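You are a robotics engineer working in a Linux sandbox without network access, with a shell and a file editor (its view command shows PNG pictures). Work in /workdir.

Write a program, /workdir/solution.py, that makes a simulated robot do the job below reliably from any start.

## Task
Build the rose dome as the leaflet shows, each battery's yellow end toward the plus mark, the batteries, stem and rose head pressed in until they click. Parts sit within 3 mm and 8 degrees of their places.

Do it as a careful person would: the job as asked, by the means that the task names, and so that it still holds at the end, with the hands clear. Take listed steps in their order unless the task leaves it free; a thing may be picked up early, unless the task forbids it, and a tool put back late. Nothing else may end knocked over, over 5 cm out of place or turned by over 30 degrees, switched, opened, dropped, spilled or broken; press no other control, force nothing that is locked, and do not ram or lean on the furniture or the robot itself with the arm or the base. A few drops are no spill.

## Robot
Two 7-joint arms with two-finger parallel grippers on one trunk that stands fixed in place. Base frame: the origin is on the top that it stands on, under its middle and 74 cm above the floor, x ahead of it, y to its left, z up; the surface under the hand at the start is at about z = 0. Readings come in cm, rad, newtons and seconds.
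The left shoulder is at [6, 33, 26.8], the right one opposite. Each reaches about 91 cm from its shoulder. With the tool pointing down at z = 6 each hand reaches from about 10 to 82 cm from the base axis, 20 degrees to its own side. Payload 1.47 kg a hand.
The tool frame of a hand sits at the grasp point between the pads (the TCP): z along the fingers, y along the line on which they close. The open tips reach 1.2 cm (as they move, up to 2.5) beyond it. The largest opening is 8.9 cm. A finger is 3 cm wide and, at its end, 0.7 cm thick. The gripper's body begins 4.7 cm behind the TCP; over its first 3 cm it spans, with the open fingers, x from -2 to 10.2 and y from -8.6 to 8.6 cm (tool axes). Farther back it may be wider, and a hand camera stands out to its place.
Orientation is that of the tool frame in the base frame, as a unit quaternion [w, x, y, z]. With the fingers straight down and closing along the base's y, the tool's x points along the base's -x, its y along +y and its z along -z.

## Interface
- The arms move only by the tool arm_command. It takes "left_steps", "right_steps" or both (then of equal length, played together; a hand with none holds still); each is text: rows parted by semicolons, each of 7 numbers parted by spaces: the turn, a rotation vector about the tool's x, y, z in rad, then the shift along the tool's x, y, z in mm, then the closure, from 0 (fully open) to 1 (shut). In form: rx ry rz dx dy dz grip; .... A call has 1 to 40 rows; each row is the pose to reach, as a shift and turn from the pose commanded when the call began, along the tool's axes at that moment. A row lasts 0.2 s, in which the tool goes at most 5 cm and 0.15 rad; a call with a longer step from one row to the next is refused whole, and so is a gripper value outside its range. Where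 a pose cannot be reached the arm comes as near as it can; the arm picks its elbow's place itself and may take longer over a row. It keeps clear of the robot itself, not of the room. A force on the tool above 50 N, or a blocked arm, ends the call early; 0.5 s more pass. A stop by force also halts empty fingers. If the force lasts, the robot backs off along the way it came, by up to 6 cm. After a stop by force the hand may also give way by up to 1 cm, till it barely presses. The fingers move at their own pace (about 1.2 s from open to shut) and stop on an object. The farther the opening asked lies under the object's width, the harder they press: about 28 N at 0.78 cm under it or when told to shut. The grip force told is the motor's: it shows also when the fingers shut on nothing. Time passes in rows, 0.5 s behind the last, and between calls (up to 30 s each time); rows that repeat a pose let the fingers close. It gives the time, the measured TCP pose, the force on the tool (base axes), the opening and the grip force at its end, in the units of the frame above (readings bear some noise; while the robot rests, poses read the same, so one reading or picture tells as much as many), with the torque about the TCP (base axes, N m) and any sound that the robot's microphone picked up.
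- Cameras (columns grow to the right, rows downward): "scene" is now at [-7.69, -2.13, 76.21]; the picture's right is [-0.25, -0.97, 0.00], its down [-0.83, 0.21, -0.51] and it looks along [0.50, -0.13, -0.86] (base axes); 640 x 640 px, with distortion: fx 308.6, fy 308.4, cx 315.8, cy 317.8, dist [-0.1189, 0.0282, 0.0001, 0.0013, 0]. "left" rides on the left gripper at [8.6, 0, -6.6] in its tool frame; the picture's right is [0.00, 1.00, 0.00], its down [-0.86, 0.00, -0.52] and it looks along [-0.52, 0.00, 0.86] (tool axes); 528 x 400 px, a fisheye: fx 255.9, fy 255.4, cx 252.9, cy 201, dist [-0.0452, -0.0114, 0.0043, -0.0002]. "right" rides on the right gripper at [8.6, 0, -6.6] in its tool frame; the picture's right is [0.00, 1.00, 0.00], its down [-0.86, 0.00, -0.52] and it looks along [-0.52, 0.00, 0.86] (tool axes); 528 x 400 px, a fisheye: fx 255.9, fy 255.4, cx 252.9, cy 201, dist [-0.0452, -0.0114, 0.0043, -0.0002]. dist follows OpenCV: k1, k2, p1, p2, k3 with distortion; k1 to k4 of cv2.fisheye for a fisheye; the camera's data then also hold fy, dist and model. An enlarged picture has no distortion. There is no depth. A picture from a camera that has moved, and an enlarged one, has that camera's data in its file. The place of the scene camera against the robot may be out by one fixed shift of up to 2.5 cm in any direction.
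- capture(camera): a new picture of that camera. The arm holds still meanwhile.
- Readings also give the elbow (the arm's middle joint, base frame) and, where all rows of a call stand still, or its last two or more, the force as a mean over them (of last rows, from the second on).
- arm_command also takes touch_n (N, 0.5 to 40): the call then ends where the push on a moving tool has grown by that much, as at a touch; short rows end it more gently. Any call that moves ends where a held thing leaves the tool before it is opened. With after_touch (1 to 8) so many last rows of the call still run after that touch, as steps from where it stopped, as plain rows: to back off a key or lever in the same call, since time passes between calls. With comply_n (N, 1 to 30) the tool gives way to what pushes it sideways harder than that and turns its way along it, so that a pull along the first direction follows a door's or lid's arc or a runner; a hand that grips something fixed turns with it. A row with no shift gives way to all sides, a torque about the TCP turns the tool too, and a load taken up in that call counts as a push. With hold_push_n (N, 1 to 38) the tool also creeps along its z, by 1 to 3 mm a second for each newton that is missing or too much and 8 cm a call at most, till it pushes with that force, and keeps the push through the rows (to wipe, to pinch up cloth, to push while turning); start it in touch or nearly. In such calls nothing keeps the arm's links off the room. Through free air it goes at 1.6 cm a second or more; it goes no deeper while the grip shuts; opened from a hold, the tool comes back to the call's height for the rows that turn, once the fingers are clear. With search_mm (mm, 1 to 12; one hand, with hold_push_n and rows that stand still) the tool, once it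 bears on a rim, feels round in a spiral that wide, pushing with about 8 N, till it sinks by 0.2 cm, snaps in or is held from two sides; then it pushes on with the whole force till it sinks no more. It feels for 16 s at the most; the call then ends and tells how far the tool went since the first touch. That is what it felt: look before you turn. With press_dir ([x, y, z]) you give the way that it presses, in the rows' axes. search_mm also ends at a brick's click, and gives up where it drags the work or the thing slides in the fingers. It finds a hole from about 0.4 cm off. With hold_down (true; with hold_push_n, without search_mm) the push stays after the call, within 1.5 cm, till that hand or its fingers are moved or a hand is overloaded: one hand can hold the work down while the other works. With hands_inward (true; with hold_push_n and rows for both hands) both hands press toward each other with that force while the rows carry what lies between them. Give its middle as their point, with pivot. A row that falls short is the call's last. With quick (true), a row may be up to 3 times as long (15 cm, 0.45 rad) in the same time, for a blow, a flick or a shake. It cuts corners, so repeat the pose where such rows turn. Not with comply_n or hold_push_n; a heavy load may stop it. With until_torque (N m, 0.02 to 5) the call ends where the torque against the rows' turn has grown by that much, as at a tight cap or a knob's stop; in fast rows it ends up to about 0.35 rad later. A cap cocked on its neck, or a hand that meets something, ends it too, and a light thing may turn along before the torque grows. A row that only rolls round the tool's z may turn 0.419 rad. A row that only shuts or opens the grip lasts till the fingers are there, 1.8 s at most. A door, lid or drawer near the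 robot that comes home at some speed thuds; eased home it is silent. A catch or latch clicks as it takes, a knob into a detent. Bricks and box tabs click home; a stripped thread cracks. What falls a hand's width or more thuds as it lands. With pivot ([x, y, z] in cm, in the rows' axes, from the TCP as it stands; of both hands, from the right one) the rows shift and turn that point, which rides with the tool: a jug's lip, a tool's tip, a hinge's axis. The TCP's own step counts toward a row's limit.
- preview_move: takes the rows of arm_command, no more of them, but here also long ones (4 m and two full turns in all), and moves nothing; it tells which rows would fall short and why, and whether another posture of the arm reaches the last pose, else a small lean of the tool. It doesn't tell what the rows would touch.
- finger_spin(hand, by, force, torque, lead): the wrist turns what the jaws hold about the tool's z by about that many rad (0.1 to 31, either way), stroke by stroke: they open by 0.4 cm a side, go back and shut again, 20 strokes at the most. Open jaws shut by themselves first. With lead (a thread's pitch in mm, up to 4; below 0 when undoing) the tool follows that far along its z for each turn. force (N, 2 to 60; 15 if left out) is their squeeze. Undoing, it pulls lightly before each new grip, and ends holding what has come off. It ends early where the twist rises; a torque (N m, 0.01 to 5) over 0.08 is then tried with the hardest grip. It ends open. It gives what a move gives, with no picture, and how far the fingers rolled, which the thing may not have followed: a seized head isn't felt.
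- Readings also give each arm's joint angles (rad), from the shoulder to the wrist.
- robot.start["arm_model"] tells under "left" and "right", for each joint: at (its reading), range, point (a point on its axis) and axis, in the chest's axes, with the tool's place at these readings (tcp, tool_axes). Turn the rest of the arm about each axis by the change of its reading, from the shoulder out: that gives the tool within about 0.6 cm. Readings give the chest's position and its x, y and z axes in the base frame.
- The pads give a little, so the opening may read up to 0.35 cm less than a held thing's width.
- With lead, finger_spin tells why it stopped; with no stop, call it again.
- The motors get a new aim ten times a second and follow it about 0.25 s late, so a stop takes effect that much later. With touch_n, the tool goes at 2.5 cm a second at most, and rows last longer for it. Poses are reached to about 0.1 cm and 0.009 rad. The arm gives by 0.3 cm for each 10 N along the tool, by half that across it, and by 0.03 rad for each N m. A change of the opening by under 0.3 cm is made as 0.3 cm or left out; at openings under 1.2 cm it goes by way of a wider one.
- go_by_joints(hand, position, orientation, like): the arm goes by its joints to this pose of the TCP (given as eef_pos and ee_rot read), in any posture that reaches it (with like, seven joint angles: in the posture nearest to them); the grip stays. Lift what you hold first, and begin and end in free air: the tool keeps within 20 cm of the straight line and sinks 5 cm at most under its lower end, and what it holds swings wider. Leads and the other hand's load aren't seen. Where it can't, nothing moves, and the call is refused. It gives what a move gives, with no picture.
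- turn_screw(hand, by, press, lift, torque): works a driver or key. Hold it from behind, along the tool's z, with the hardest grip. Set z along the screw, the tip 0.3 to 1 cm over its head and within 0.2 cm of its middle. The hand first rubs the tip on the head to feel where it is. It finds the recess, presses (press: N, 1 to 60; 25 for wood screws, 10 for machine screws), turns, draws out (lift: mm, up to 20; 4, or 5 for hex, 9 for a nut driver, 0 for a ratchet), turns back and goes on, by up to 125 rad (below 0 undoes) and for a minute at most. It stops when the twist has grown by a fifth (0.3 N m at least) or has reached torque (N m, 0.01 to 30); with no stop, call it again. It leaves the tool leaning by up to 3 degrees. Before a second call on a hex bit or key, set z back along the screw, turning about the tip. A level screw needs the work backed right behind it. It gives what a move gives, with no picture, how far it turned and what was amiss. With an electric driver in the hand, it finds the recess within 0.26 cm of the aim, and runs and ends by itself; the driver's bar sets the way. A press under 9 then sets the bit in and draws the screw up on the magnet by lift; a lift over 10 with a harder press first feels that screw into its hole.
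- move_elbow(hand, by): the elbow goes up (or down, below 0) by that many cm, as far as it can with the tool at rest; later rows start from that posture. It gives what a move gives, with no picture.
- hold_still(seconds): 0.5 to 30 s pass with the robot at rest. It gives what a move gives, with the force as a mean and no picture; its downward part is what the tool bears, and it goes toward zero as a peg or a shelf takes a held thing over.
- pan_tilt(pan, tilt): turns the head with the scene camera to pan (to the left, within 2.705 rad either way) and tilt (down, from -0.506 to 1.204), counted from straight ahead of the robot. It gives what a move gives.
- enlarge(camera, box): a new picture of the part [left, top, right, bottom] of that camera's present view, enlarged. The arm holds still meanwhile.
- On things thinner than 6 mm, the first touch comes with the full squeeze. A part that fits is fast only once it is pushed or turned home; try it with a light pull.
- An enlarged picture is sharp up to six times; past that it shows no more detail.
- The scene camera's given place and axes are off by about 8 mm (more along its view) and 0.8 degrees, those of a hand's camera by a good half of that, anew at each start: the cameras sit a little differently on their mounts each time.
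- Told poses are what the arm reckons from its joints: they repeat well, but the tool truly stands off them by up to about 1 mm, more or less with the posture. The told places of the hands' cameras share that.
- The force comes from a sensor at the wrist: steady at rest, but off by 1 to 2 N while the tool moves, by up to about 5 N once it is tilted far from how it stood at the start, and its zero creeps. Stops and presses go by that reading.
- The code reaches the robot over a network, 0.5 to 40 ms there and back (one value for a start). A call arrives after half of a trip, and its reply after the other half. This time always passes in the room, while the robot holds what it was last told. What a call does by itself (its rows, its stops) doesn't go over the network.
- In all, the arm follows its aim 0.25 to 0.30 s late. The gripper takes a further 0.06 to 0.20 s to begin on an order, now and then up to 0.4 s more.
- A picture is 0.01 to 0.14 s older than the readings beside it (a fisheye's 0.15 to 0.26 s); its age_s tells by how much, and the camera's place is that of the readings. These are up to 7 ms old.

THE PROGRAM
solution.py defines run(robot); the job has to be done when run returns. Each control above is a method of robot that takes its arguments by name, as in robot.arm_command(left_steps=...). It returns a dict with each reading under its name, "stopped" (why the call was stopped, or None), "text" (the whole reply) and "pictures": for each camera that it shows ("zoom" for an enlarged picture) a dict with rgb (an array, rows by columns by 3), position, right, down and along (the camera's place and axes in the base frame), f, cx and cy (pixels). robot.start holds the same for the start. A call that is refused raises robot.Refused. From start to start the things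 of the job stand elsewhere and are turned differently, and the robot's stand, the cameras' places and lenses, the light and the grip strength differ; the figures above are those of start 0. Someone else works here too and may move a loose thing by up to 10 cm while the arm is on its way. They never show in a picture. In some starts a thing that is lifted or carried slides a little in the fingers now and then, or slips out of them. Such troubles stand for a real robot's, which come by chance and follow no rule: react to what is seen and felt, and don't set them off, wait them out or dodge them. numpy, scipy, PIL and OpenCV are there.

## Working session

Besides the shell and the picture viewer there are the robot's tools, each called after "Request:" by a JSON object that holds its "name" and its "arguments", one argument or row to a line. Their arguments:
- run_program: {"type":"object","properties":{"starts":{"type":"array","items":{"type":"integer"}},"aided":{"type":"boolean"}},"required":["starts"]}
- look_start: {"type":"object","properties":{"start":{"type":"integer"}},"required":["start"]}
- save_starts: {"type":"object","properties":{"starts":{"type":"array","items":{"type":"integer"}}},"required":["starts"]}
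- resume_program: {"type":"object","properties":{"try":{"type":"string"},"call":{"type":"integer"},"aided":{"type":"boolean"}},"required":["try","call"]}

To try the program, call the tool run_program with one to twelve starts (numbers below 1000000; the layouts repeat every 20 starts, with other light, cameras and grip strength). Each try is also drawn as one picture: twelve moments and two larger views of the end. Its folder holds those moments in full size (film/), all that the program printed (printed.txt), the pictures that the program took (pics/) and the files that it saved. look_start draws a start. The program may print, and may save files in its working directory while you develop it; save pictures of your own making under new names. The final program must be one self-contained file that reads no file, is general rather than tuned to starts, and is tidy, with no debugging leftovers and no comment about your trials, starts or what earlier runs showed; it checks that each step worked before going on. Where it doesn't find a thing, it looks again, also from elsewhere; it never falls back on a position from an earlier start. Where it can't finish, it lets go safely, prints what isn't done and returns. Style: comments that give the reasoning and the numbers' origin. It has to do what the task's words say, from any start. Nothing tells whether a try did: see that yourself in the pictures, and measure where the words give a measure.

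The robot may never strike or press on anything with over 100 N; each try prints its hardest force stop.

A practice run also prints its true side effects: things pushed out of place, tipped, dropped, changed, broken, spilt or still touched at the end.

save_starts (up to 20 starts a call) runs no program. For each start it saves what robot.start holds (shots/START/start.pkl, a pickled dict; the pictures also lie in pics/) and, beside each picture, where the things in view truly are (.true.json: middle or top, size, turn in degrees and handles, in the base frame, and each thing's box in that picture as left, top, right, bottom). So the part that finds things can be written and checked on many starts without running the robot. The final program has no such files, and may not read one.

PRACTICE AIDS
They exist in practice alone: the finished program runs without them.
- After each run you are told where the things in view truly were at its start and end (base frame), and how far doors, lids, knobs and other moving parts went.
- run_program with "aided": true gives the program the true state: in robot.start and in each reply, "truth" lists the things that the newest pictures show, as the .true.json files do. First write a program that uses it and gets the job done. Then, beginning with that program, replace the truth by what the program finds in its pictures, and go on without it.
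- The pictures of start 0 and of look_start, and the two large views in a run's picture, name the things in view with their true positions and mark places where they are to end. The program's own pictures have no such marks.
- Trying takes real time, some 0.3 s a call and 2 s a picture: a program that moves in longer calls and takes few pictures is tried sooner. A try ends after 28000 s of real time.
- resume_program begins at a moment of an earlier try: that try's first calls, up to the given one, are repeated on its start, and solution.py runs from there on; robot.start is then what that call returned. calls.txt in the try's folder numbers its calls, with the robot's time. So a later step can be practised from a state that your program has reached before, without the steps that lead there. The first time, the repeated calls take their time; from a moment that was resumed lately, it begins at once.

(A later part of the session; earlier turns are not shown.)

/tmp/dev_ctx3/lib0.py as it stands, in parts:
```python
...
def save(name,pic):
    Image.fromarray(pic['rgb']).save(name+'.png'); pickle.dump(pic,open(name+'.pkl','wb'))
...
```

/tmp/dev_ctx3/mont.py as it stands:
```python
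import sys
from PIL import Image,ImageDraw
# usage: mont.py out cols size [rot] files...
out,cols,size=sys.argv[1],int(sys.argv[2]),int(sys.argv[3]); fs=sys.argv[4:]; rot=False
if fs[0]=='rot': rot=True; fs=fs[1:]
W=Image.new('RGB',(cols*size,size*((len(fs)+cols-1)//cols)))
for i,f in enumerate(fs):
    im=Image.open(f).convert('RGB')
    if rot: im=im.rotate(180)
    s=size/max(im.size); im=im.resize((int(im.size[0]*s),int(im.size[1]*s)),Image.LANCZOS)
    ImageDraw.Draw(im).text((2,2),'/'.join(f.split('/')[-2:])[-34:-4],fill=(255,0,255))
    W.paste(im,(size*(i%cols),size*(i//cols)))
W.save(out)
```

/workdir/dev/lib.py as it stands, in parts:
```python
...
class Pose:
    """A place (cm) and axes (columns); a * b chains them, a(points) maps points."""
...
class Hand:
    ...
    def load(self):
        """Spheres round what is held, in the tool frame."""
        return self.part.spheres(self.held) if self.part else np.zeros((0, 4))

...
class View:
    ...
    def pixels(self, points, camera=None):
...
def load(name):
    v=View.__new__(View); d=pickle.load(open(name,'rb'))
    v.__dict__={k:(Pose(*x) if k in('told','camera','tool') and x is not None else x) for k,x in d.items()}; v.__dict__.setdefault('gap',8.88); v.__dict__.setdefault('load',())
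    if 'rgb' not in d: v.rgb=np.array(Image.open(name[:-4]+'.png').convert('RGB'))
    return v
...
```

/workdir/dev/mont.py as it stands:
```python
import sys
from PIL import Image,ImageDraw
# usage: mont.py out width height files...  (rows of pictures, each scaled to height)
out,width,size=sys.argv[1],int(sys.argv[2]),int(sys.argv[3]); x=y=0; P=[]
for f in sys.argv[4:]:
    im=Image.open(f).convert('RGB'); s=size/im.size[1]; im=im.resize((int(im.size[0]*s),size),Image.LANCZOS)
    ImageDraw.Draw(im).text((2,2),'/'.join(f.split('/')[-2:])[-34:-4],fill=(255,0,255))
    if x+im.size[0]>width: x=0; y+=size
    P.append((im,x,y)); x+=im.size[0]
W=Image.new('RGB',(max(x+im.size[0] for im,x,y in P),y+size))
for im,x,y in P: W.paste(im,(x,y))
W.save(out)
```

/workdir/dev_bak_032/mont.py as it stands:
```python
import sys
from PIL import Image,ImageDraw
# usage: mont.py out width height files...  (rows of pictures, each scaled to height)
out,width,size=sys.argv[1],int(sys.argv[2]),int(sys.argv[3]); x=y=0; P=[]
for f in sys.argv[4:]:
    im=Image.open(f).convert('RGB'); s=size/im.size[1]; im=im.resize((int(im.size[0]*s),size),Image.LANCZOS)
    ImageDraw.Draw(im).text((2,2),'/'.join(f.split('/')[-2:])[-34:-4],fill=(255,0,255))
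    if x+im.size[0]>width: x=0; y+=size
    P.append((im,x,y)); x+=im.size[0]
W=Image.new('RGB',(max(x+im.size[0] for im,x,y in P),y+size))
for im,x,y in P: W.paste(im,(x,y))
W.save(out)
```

View /tmp/a.png

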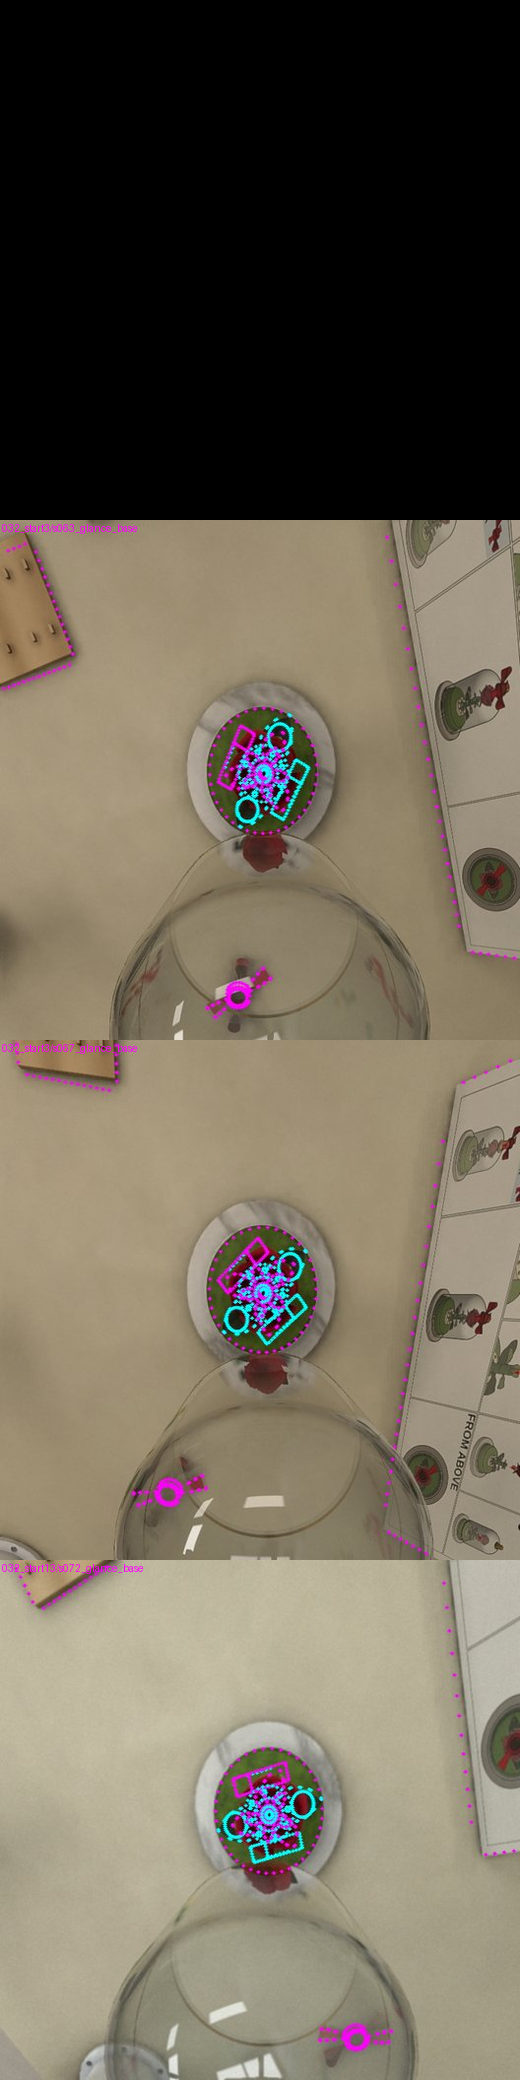

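```bash
cd /workdir; rm /tmp/a.png; grep -n "plan battery\|^gauge\|^held\|^base\|^inspect\|^lowered" runs/033_start40/log.txt | sed -n 8,42p | cut -c1-140; grep -n "touch_n" runs/033_start40/calls.txt | cut -c1-60 | head -14; python3 dev/mont.py /tmp/a.png 1600 400 runs/033_start40/s01[5-8]*.jpg runs/033_start40/s032*.jpg $(ls runs/033_start44/s*tips* | head -2) $(ls runs/033_start46/s*tips* | head -1) $(ls runs/033_start52/s*tips* | head -1)
```

```text
37:plan battery 4 [(4.5, 'r', 0.22, 0.73), (5.7, 'r', 0.42, 0.75), (6.0, 'l', -0.22, 0.73)]
40:plan battery 4 [(4.0, 'r', 0.22, 0.73), (5.3, 'r', 0.42, 0.75), (6.5, 'l', -0.22, 0.73)]
42:gauge [ 9.6   3.39 -0.05] moved [ 0.04 -0.18 -0.05] yaw 90.3 tilt 0.0 score 0.84
46:plan battery 2 [(5.4, 'r', 0.42, 0.7), (7.6, 'r', -0.42, 0.7)]
50:plan battery 13 [(3.6, 'r', -0.22, 0.73), (4.5, 'r', -0.0, 0.7), (4.7, 'l', 0.22, 0.73)]
52:gauge [12.65 11.96 -0.04] moved [ 0.05 -0.19 -0.04] yaw 90.5 tilt 0.0 score 0.68
55:base [ 38.16 -12.93   0.04] moved [-0.05  0.21  0.04] yaw 127.3 score 0.87 top [0.   0.   0.01] 0.86
58:held [ 0.04 -0.03  0.02] [-0.03  0.55  0.13] score 0.93 gap 1.45
59:lowered [ 0.03 -0.04  0.43] F [ 0.6 -0.3 -1.9] M [0.04, -0.06, 0.0] 1.45
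72:base [ 38.08 -12.95   0.01] moved [-0.08 -0.02 -0.05] yaw 127.6 score 0.86 top [0. 0. 0.] 0.86
75:held [-0.09 -0.02  0.01] [-0.02 -1.79  0.21] score 0.76 gap 1.45
76:lowered [ 0.02 -0.1   0.33] F [ 0.5 -0.3 -1.8] M [0.0, -0.07, 0.01] 1.45
89:base [ 38.02 -12.97   0.03] moved [-0.05 -0.03  0.02] yaw 127.8 score 0.86 top [0.   0.   0.01] 0.87
92:held [-0.1   0.03  0.  ] [ 0.03 -1.04 -0.14] score 0.70 gap 1.45
93:lowered [ 0.03 -0.06  0.16] F [ 0.2 -0.5 -1.3] M [-0.02, -0.06, -0.01] 1.45
106:lowered [ 0.03  0.02 -0.12] F [ 0.1 -0.3  1.1] M [-0.02, 0.03, 0.01] 1.45
107:plan battery 13 [(4.4, 'r', -0.0, 0.53), (4.8, 'r', 0.22, 0.57), (4.8, 'l', 0.22, 0.57)]
110:plan battery 12 [(4.6, 'l', 0.22, 0.73), (5.3, 'l', -0.0, 0.7), (5.4, 'r', -0.42, 0.75)]
112:gauge [12.4  11.98 -0.12] moved [ 0.23  0.01 -0.12] yaw 91.1 tilt 0.0 score 0.78
115:base [ 37.99 -12.98   0.01] moved [-0.03 -0.01 -0.04] yaw 127.8 score 0.72 top [ 0. -0.  0.] 0.72
118:held [-0.12 -0.01  0.  ] [-0.01 -0.27 -0.39] score 0.93 gap 1.45
119:lowered [-0.06  0.02  0.48] F [ 1.  -0.9 -2.3] M [0.05, -0.06, 0.0] 1.45
134:base [ 38.01 -12.79   0.01] moved [0.02 0.2  0.01] yaw 129.1 score 0.71 top [ 0. -0.  0.] 0.71
137:held [-0.24  0.02 -0.  ] [ 0.    0.66 -1.12] score 0.56 gap 1.45
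138:lowered [0.03 0.06 0.71] F [-0.1  0.2  0. ] M [0.02, -0.03, 0.02] 1.45
155:base [ 38.18 -12.89   0.01] moved [ 0.16 -0.1  -0.  ] yaw 128.7 score 0.74 top [ 0. -0.  0.] 0.74
158:held [-0.09 -0.03 -0.  ] [-0.01  0.88  1.7 ] score 0.43 gap 1.45
159:lowered [0.01 0.04 0.61] F [0.  0.3 0.9] M [0.06, -0.02, 0.01] 1.45
176:lowered [0.02 0.05 0.08] F [-0.1  0.6  1.2] M [0.08, -0.02, 0.01] 1.45
177:plan battery 13 [(4.5, 'r', -0.0, 0.66), (4.9, 'l', -0.0, 0.66), (5.6, 'l', 0.42, 0.71)]
180:plan battery 13 [(3.0, 'r', -0.0, 0.7), (4.9, 'l', -0.0, 0.7), (5.4, 'r', -0.42, 0.75)]
182:gauge [12.43 11.29 -0.05] moved [ 0.01  0.01 -0.05] yaw 91.6 tilt 0.0 score 0.88
185:base [ 38.16 -12.75   0.05] moved [-0.02  0.14  0.04] yaw 128.3 score 0.80 top [-0.    0.01  0.01] 0.80
188:held [-0.01  0.05  0.  ] [0.03 0.39 0.11] score 0.87 gap 1.45
189:lowered [ 0.07 -0.04  0.48] F [ 0.7  0.6 -0.8] M [0.07, -0.04, 0.0] 1.39
```

View /tmp/a.png

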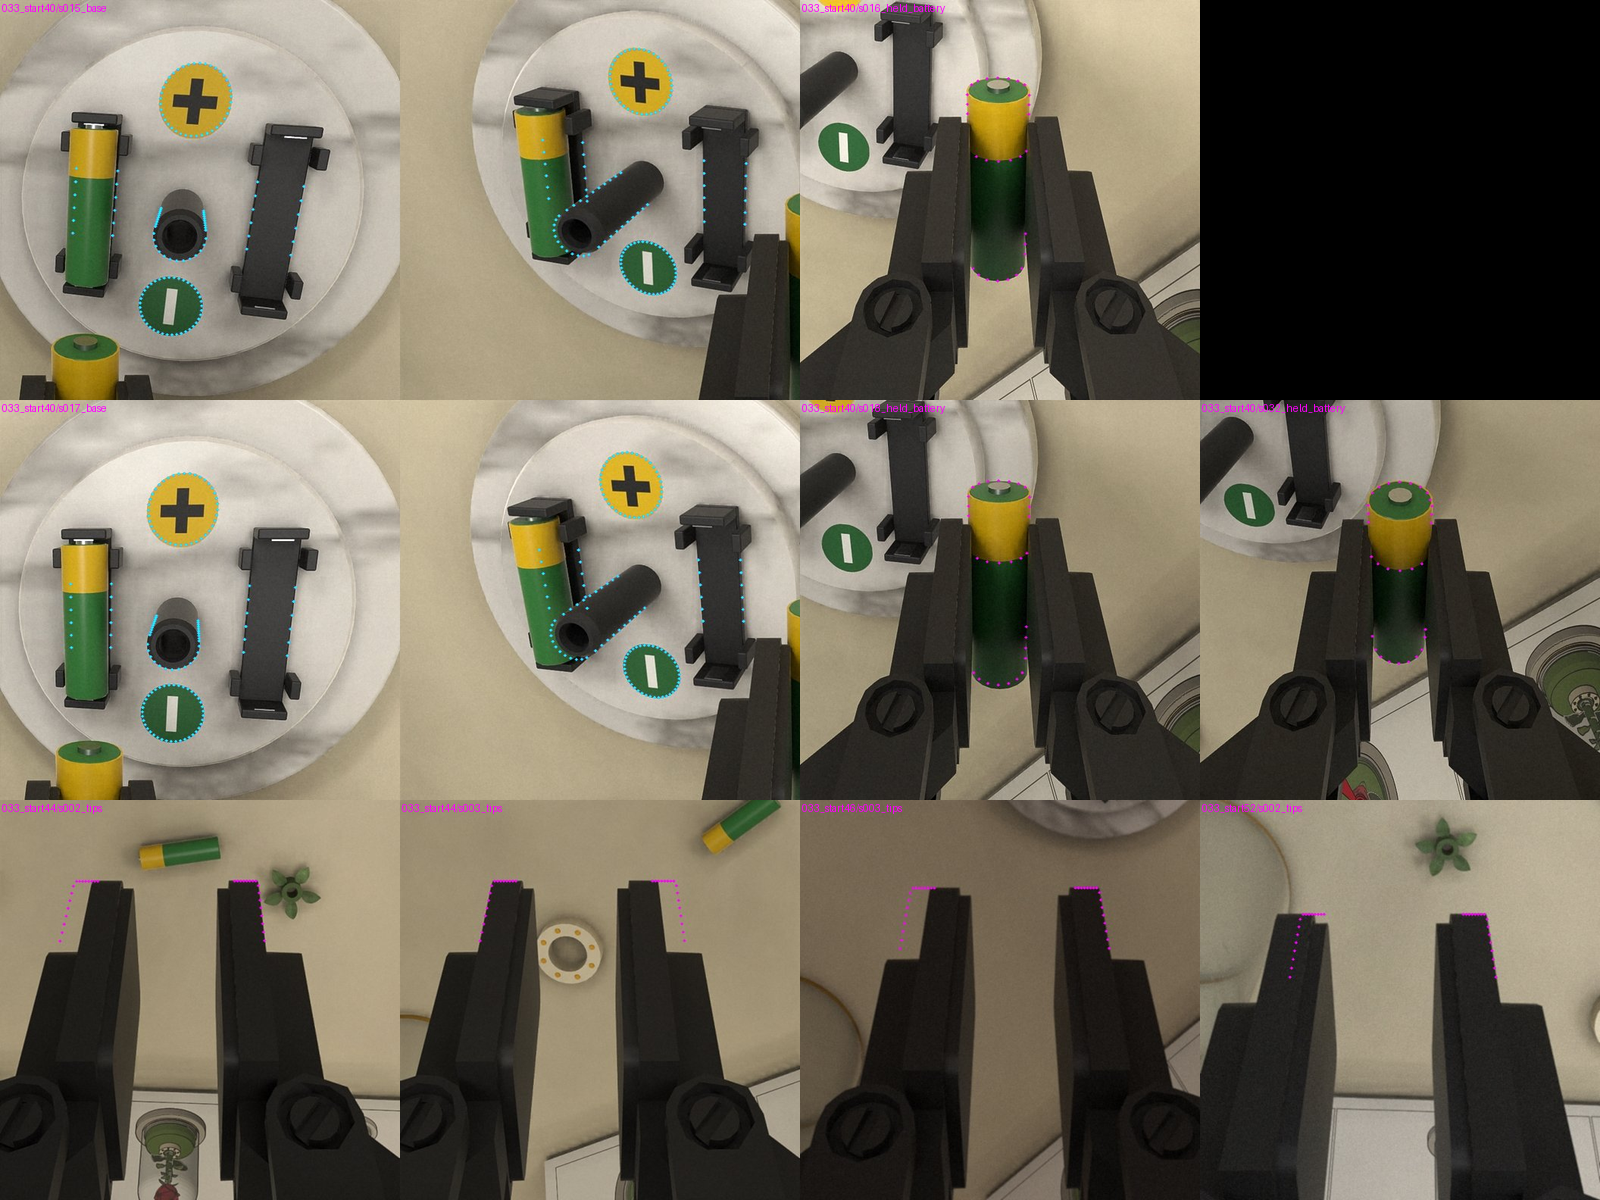

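```bash
cd /workdir; export OMP_NUM_THREADS=1; cat > /tmp/t.py <<'E'
import sys; sys.path.insert(0,'/workdir/dev')
from lib import *
d='runs/033_start40/'; P=Pose(*pickle.load(open(d+'m015_base.pkl','rb'))[0]); ims=[]
for k in (0,1):
    v=load(d+f'v015_base{k}.pkl'); c=v.pixels(P([0,-2.9,3])); s=3; x0,y0=int(c[0]-80),int(c[1]-140); x0=min(x0,v.size[0]-160)
    im=cv2.resize(np.clip(v.rgb[y0:y0+280,x0:x0+160]*1.0*1.6,0,255).astype(np.uint8),None,fx=s,fy=s,interpolation=cv2.INTER_CUBIC)
    for sx in (1,-1):
        for sy in (1,-1):
            q=np.array([[sx*x,-2.9+sy*y,3.7] for x,y in ((1.65,.72),(2.15,.72),(2.15,1.0),(1.65,1.0))])
            u=(v.pixels(P(q))-[x0,y0]+.5)*s
            cv2.polylines(im,[u.astype(np.int32)],True,(255,0,255),1)
    ims.append(im)
Image.fromarray(np.hstack(ims)).save('/tmp/a.png')
E
python3 /tmp/t.py
```

```text
(no output)
```

View /tmp/a.png

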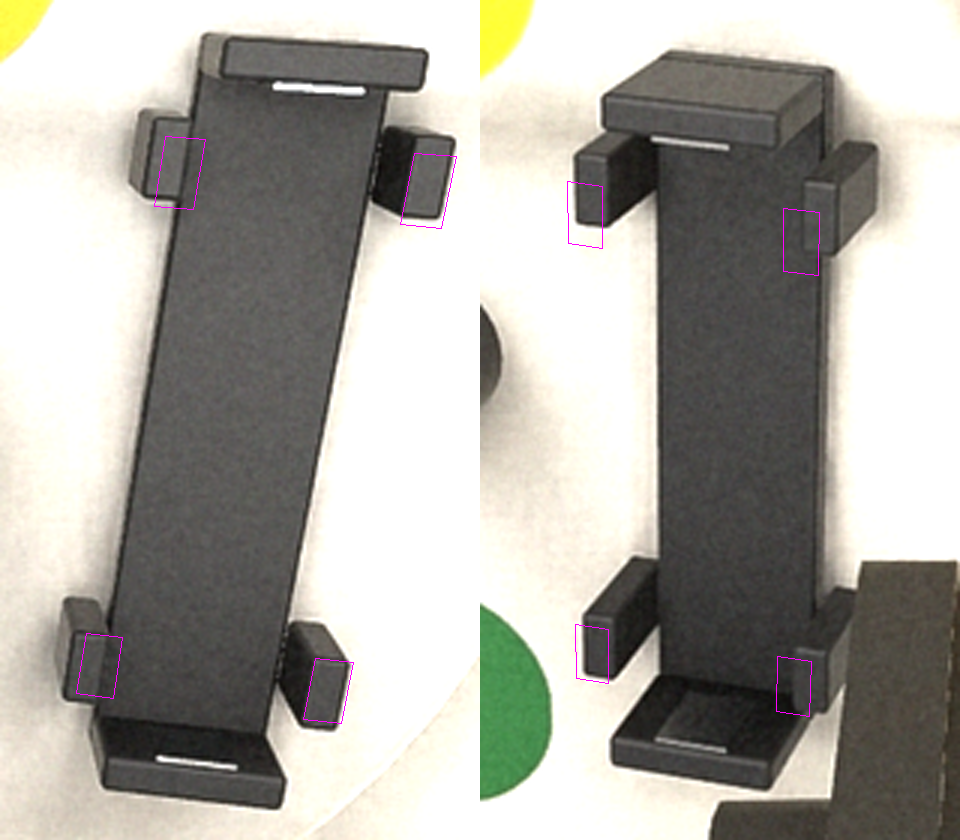

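```bash
cd /workdir; python3 dev/mont.py /tmp/a.png 1650 410 $(ls runs/033_start40/s*take_dome* runs/033_start40/s*inspect_dome*) $(ls runs/033_start40/s*held_dome* runs/033_start52/s*held_dome*) $(ls runs/033_start40/s*_base.jpg | grep -v glance | tail -1) $(ls runs/033_start52/s*glance_dome* | head -1)  $(ls runs/033_start52/s*lost_base*); grep -A30 "===== dome" runs/033_start52/log.txt | grep -v "^  \[" | cut -c1-150 | head -24
```

```text
===== dome 642.5
plan dome 128 [(0.3, 'r', -0.0, 12.53), (0.3, 'r', -0.0, 12.53), (0.3, 'r', -0.0, 12.53)]
glance dome right [ 43.82 -21.55   0.  ] missing ['dome']
TROUBLE dome the dome is gone from where it was
===== dome 646.2
FIND dome
plan dome 127 [(0.3, 'r', -0.0, 12.53), (0.3, 'r', -0.0, 12.53), (0.3, 'r', -0.0, 12.53)]
glance dome right [ 43.81 -21.76   0.  ] missing []
plan dome 126 [(0.2, 'r', -0.0, 12.53), (0.3, 'r', -0.0, 12.53), (0.3, 'r', -0.0, 12.53)]
gauge [ 44.03 -21.35   0.37] moved [0.23 0.41 0.37] yaw -0.0 tilt 0.0 score 0.47
closed 2.21 28.0 off [-0.    0.    0.03] F [ 0.2 -0.5  0.4]
base [ 23.   -11.22   0.  ] moved [-0.03  0.06  0.  ] yaw -33.1 score 0.32 top [ 0. -0.  0.] 0.32
backdrop [0. 0. 0.]
held [-0.05  0.   -0.  ] [ 0.    0.36 -0.  ] score 0.32 gap 2.21
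lowered [0.02 0.03 0.43] F [-0.4  0.   0.5] M [0.01, -0.08, -0.01] 2.21
TROUBLE dome the base is gone from where it was
===== dome 700.3
FIND base
TROUBLE dome the base is nowhere to be seen
===== dome 861.0
```

View /tmp/a.png

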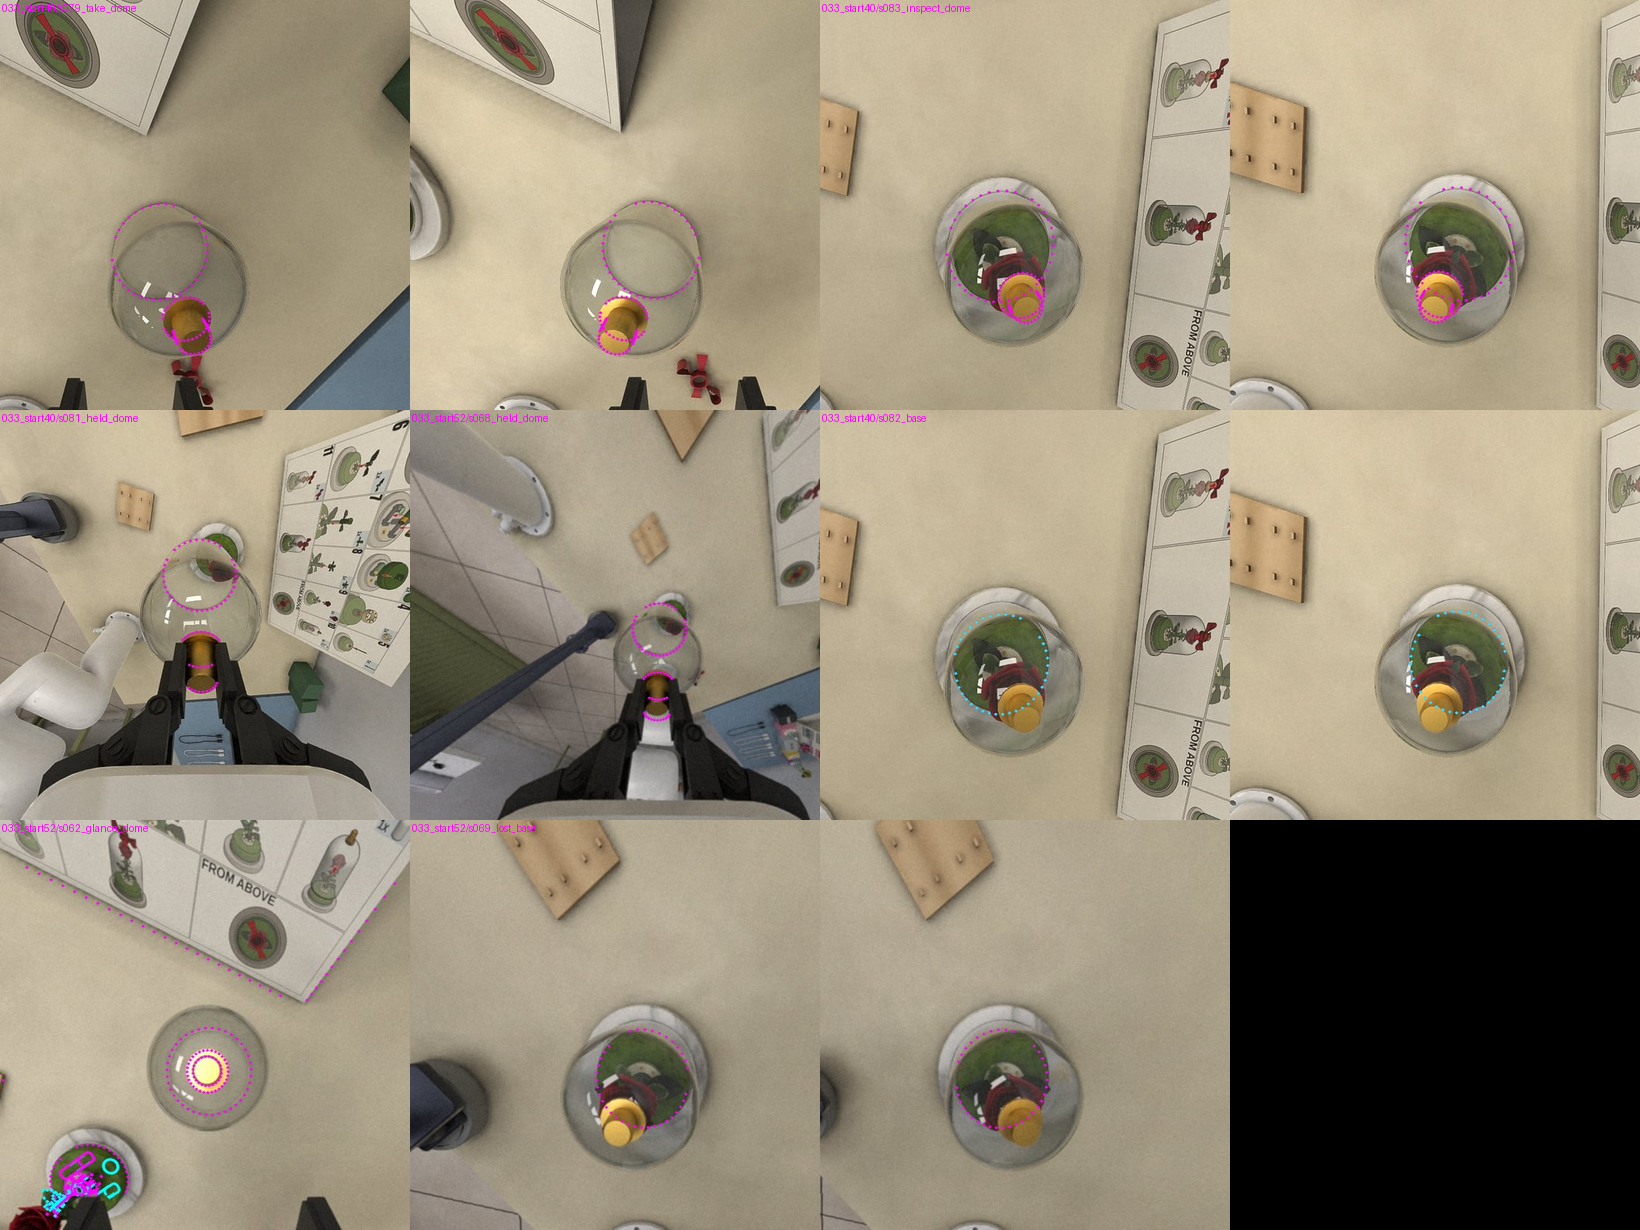

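```bash
cd /workdir; python3 dev/mont.py /tmp/a.png 1650 400 $(ls runs/033_start46/s*take_trio* | tail -1) $(ls runs/033_start46/s*inspect_trio*) $(ls runs/033_start49/s*take_pair* | sed -n '2p') $(ls runs/033_start49/s*inspect_pair*) $(ls runs/033_start50/s*inspect_stem*) $(ls runs/033_start40/s*_base.jpg | grep -v glance | tail -3 | head -1)
```

```text
(no output)
```

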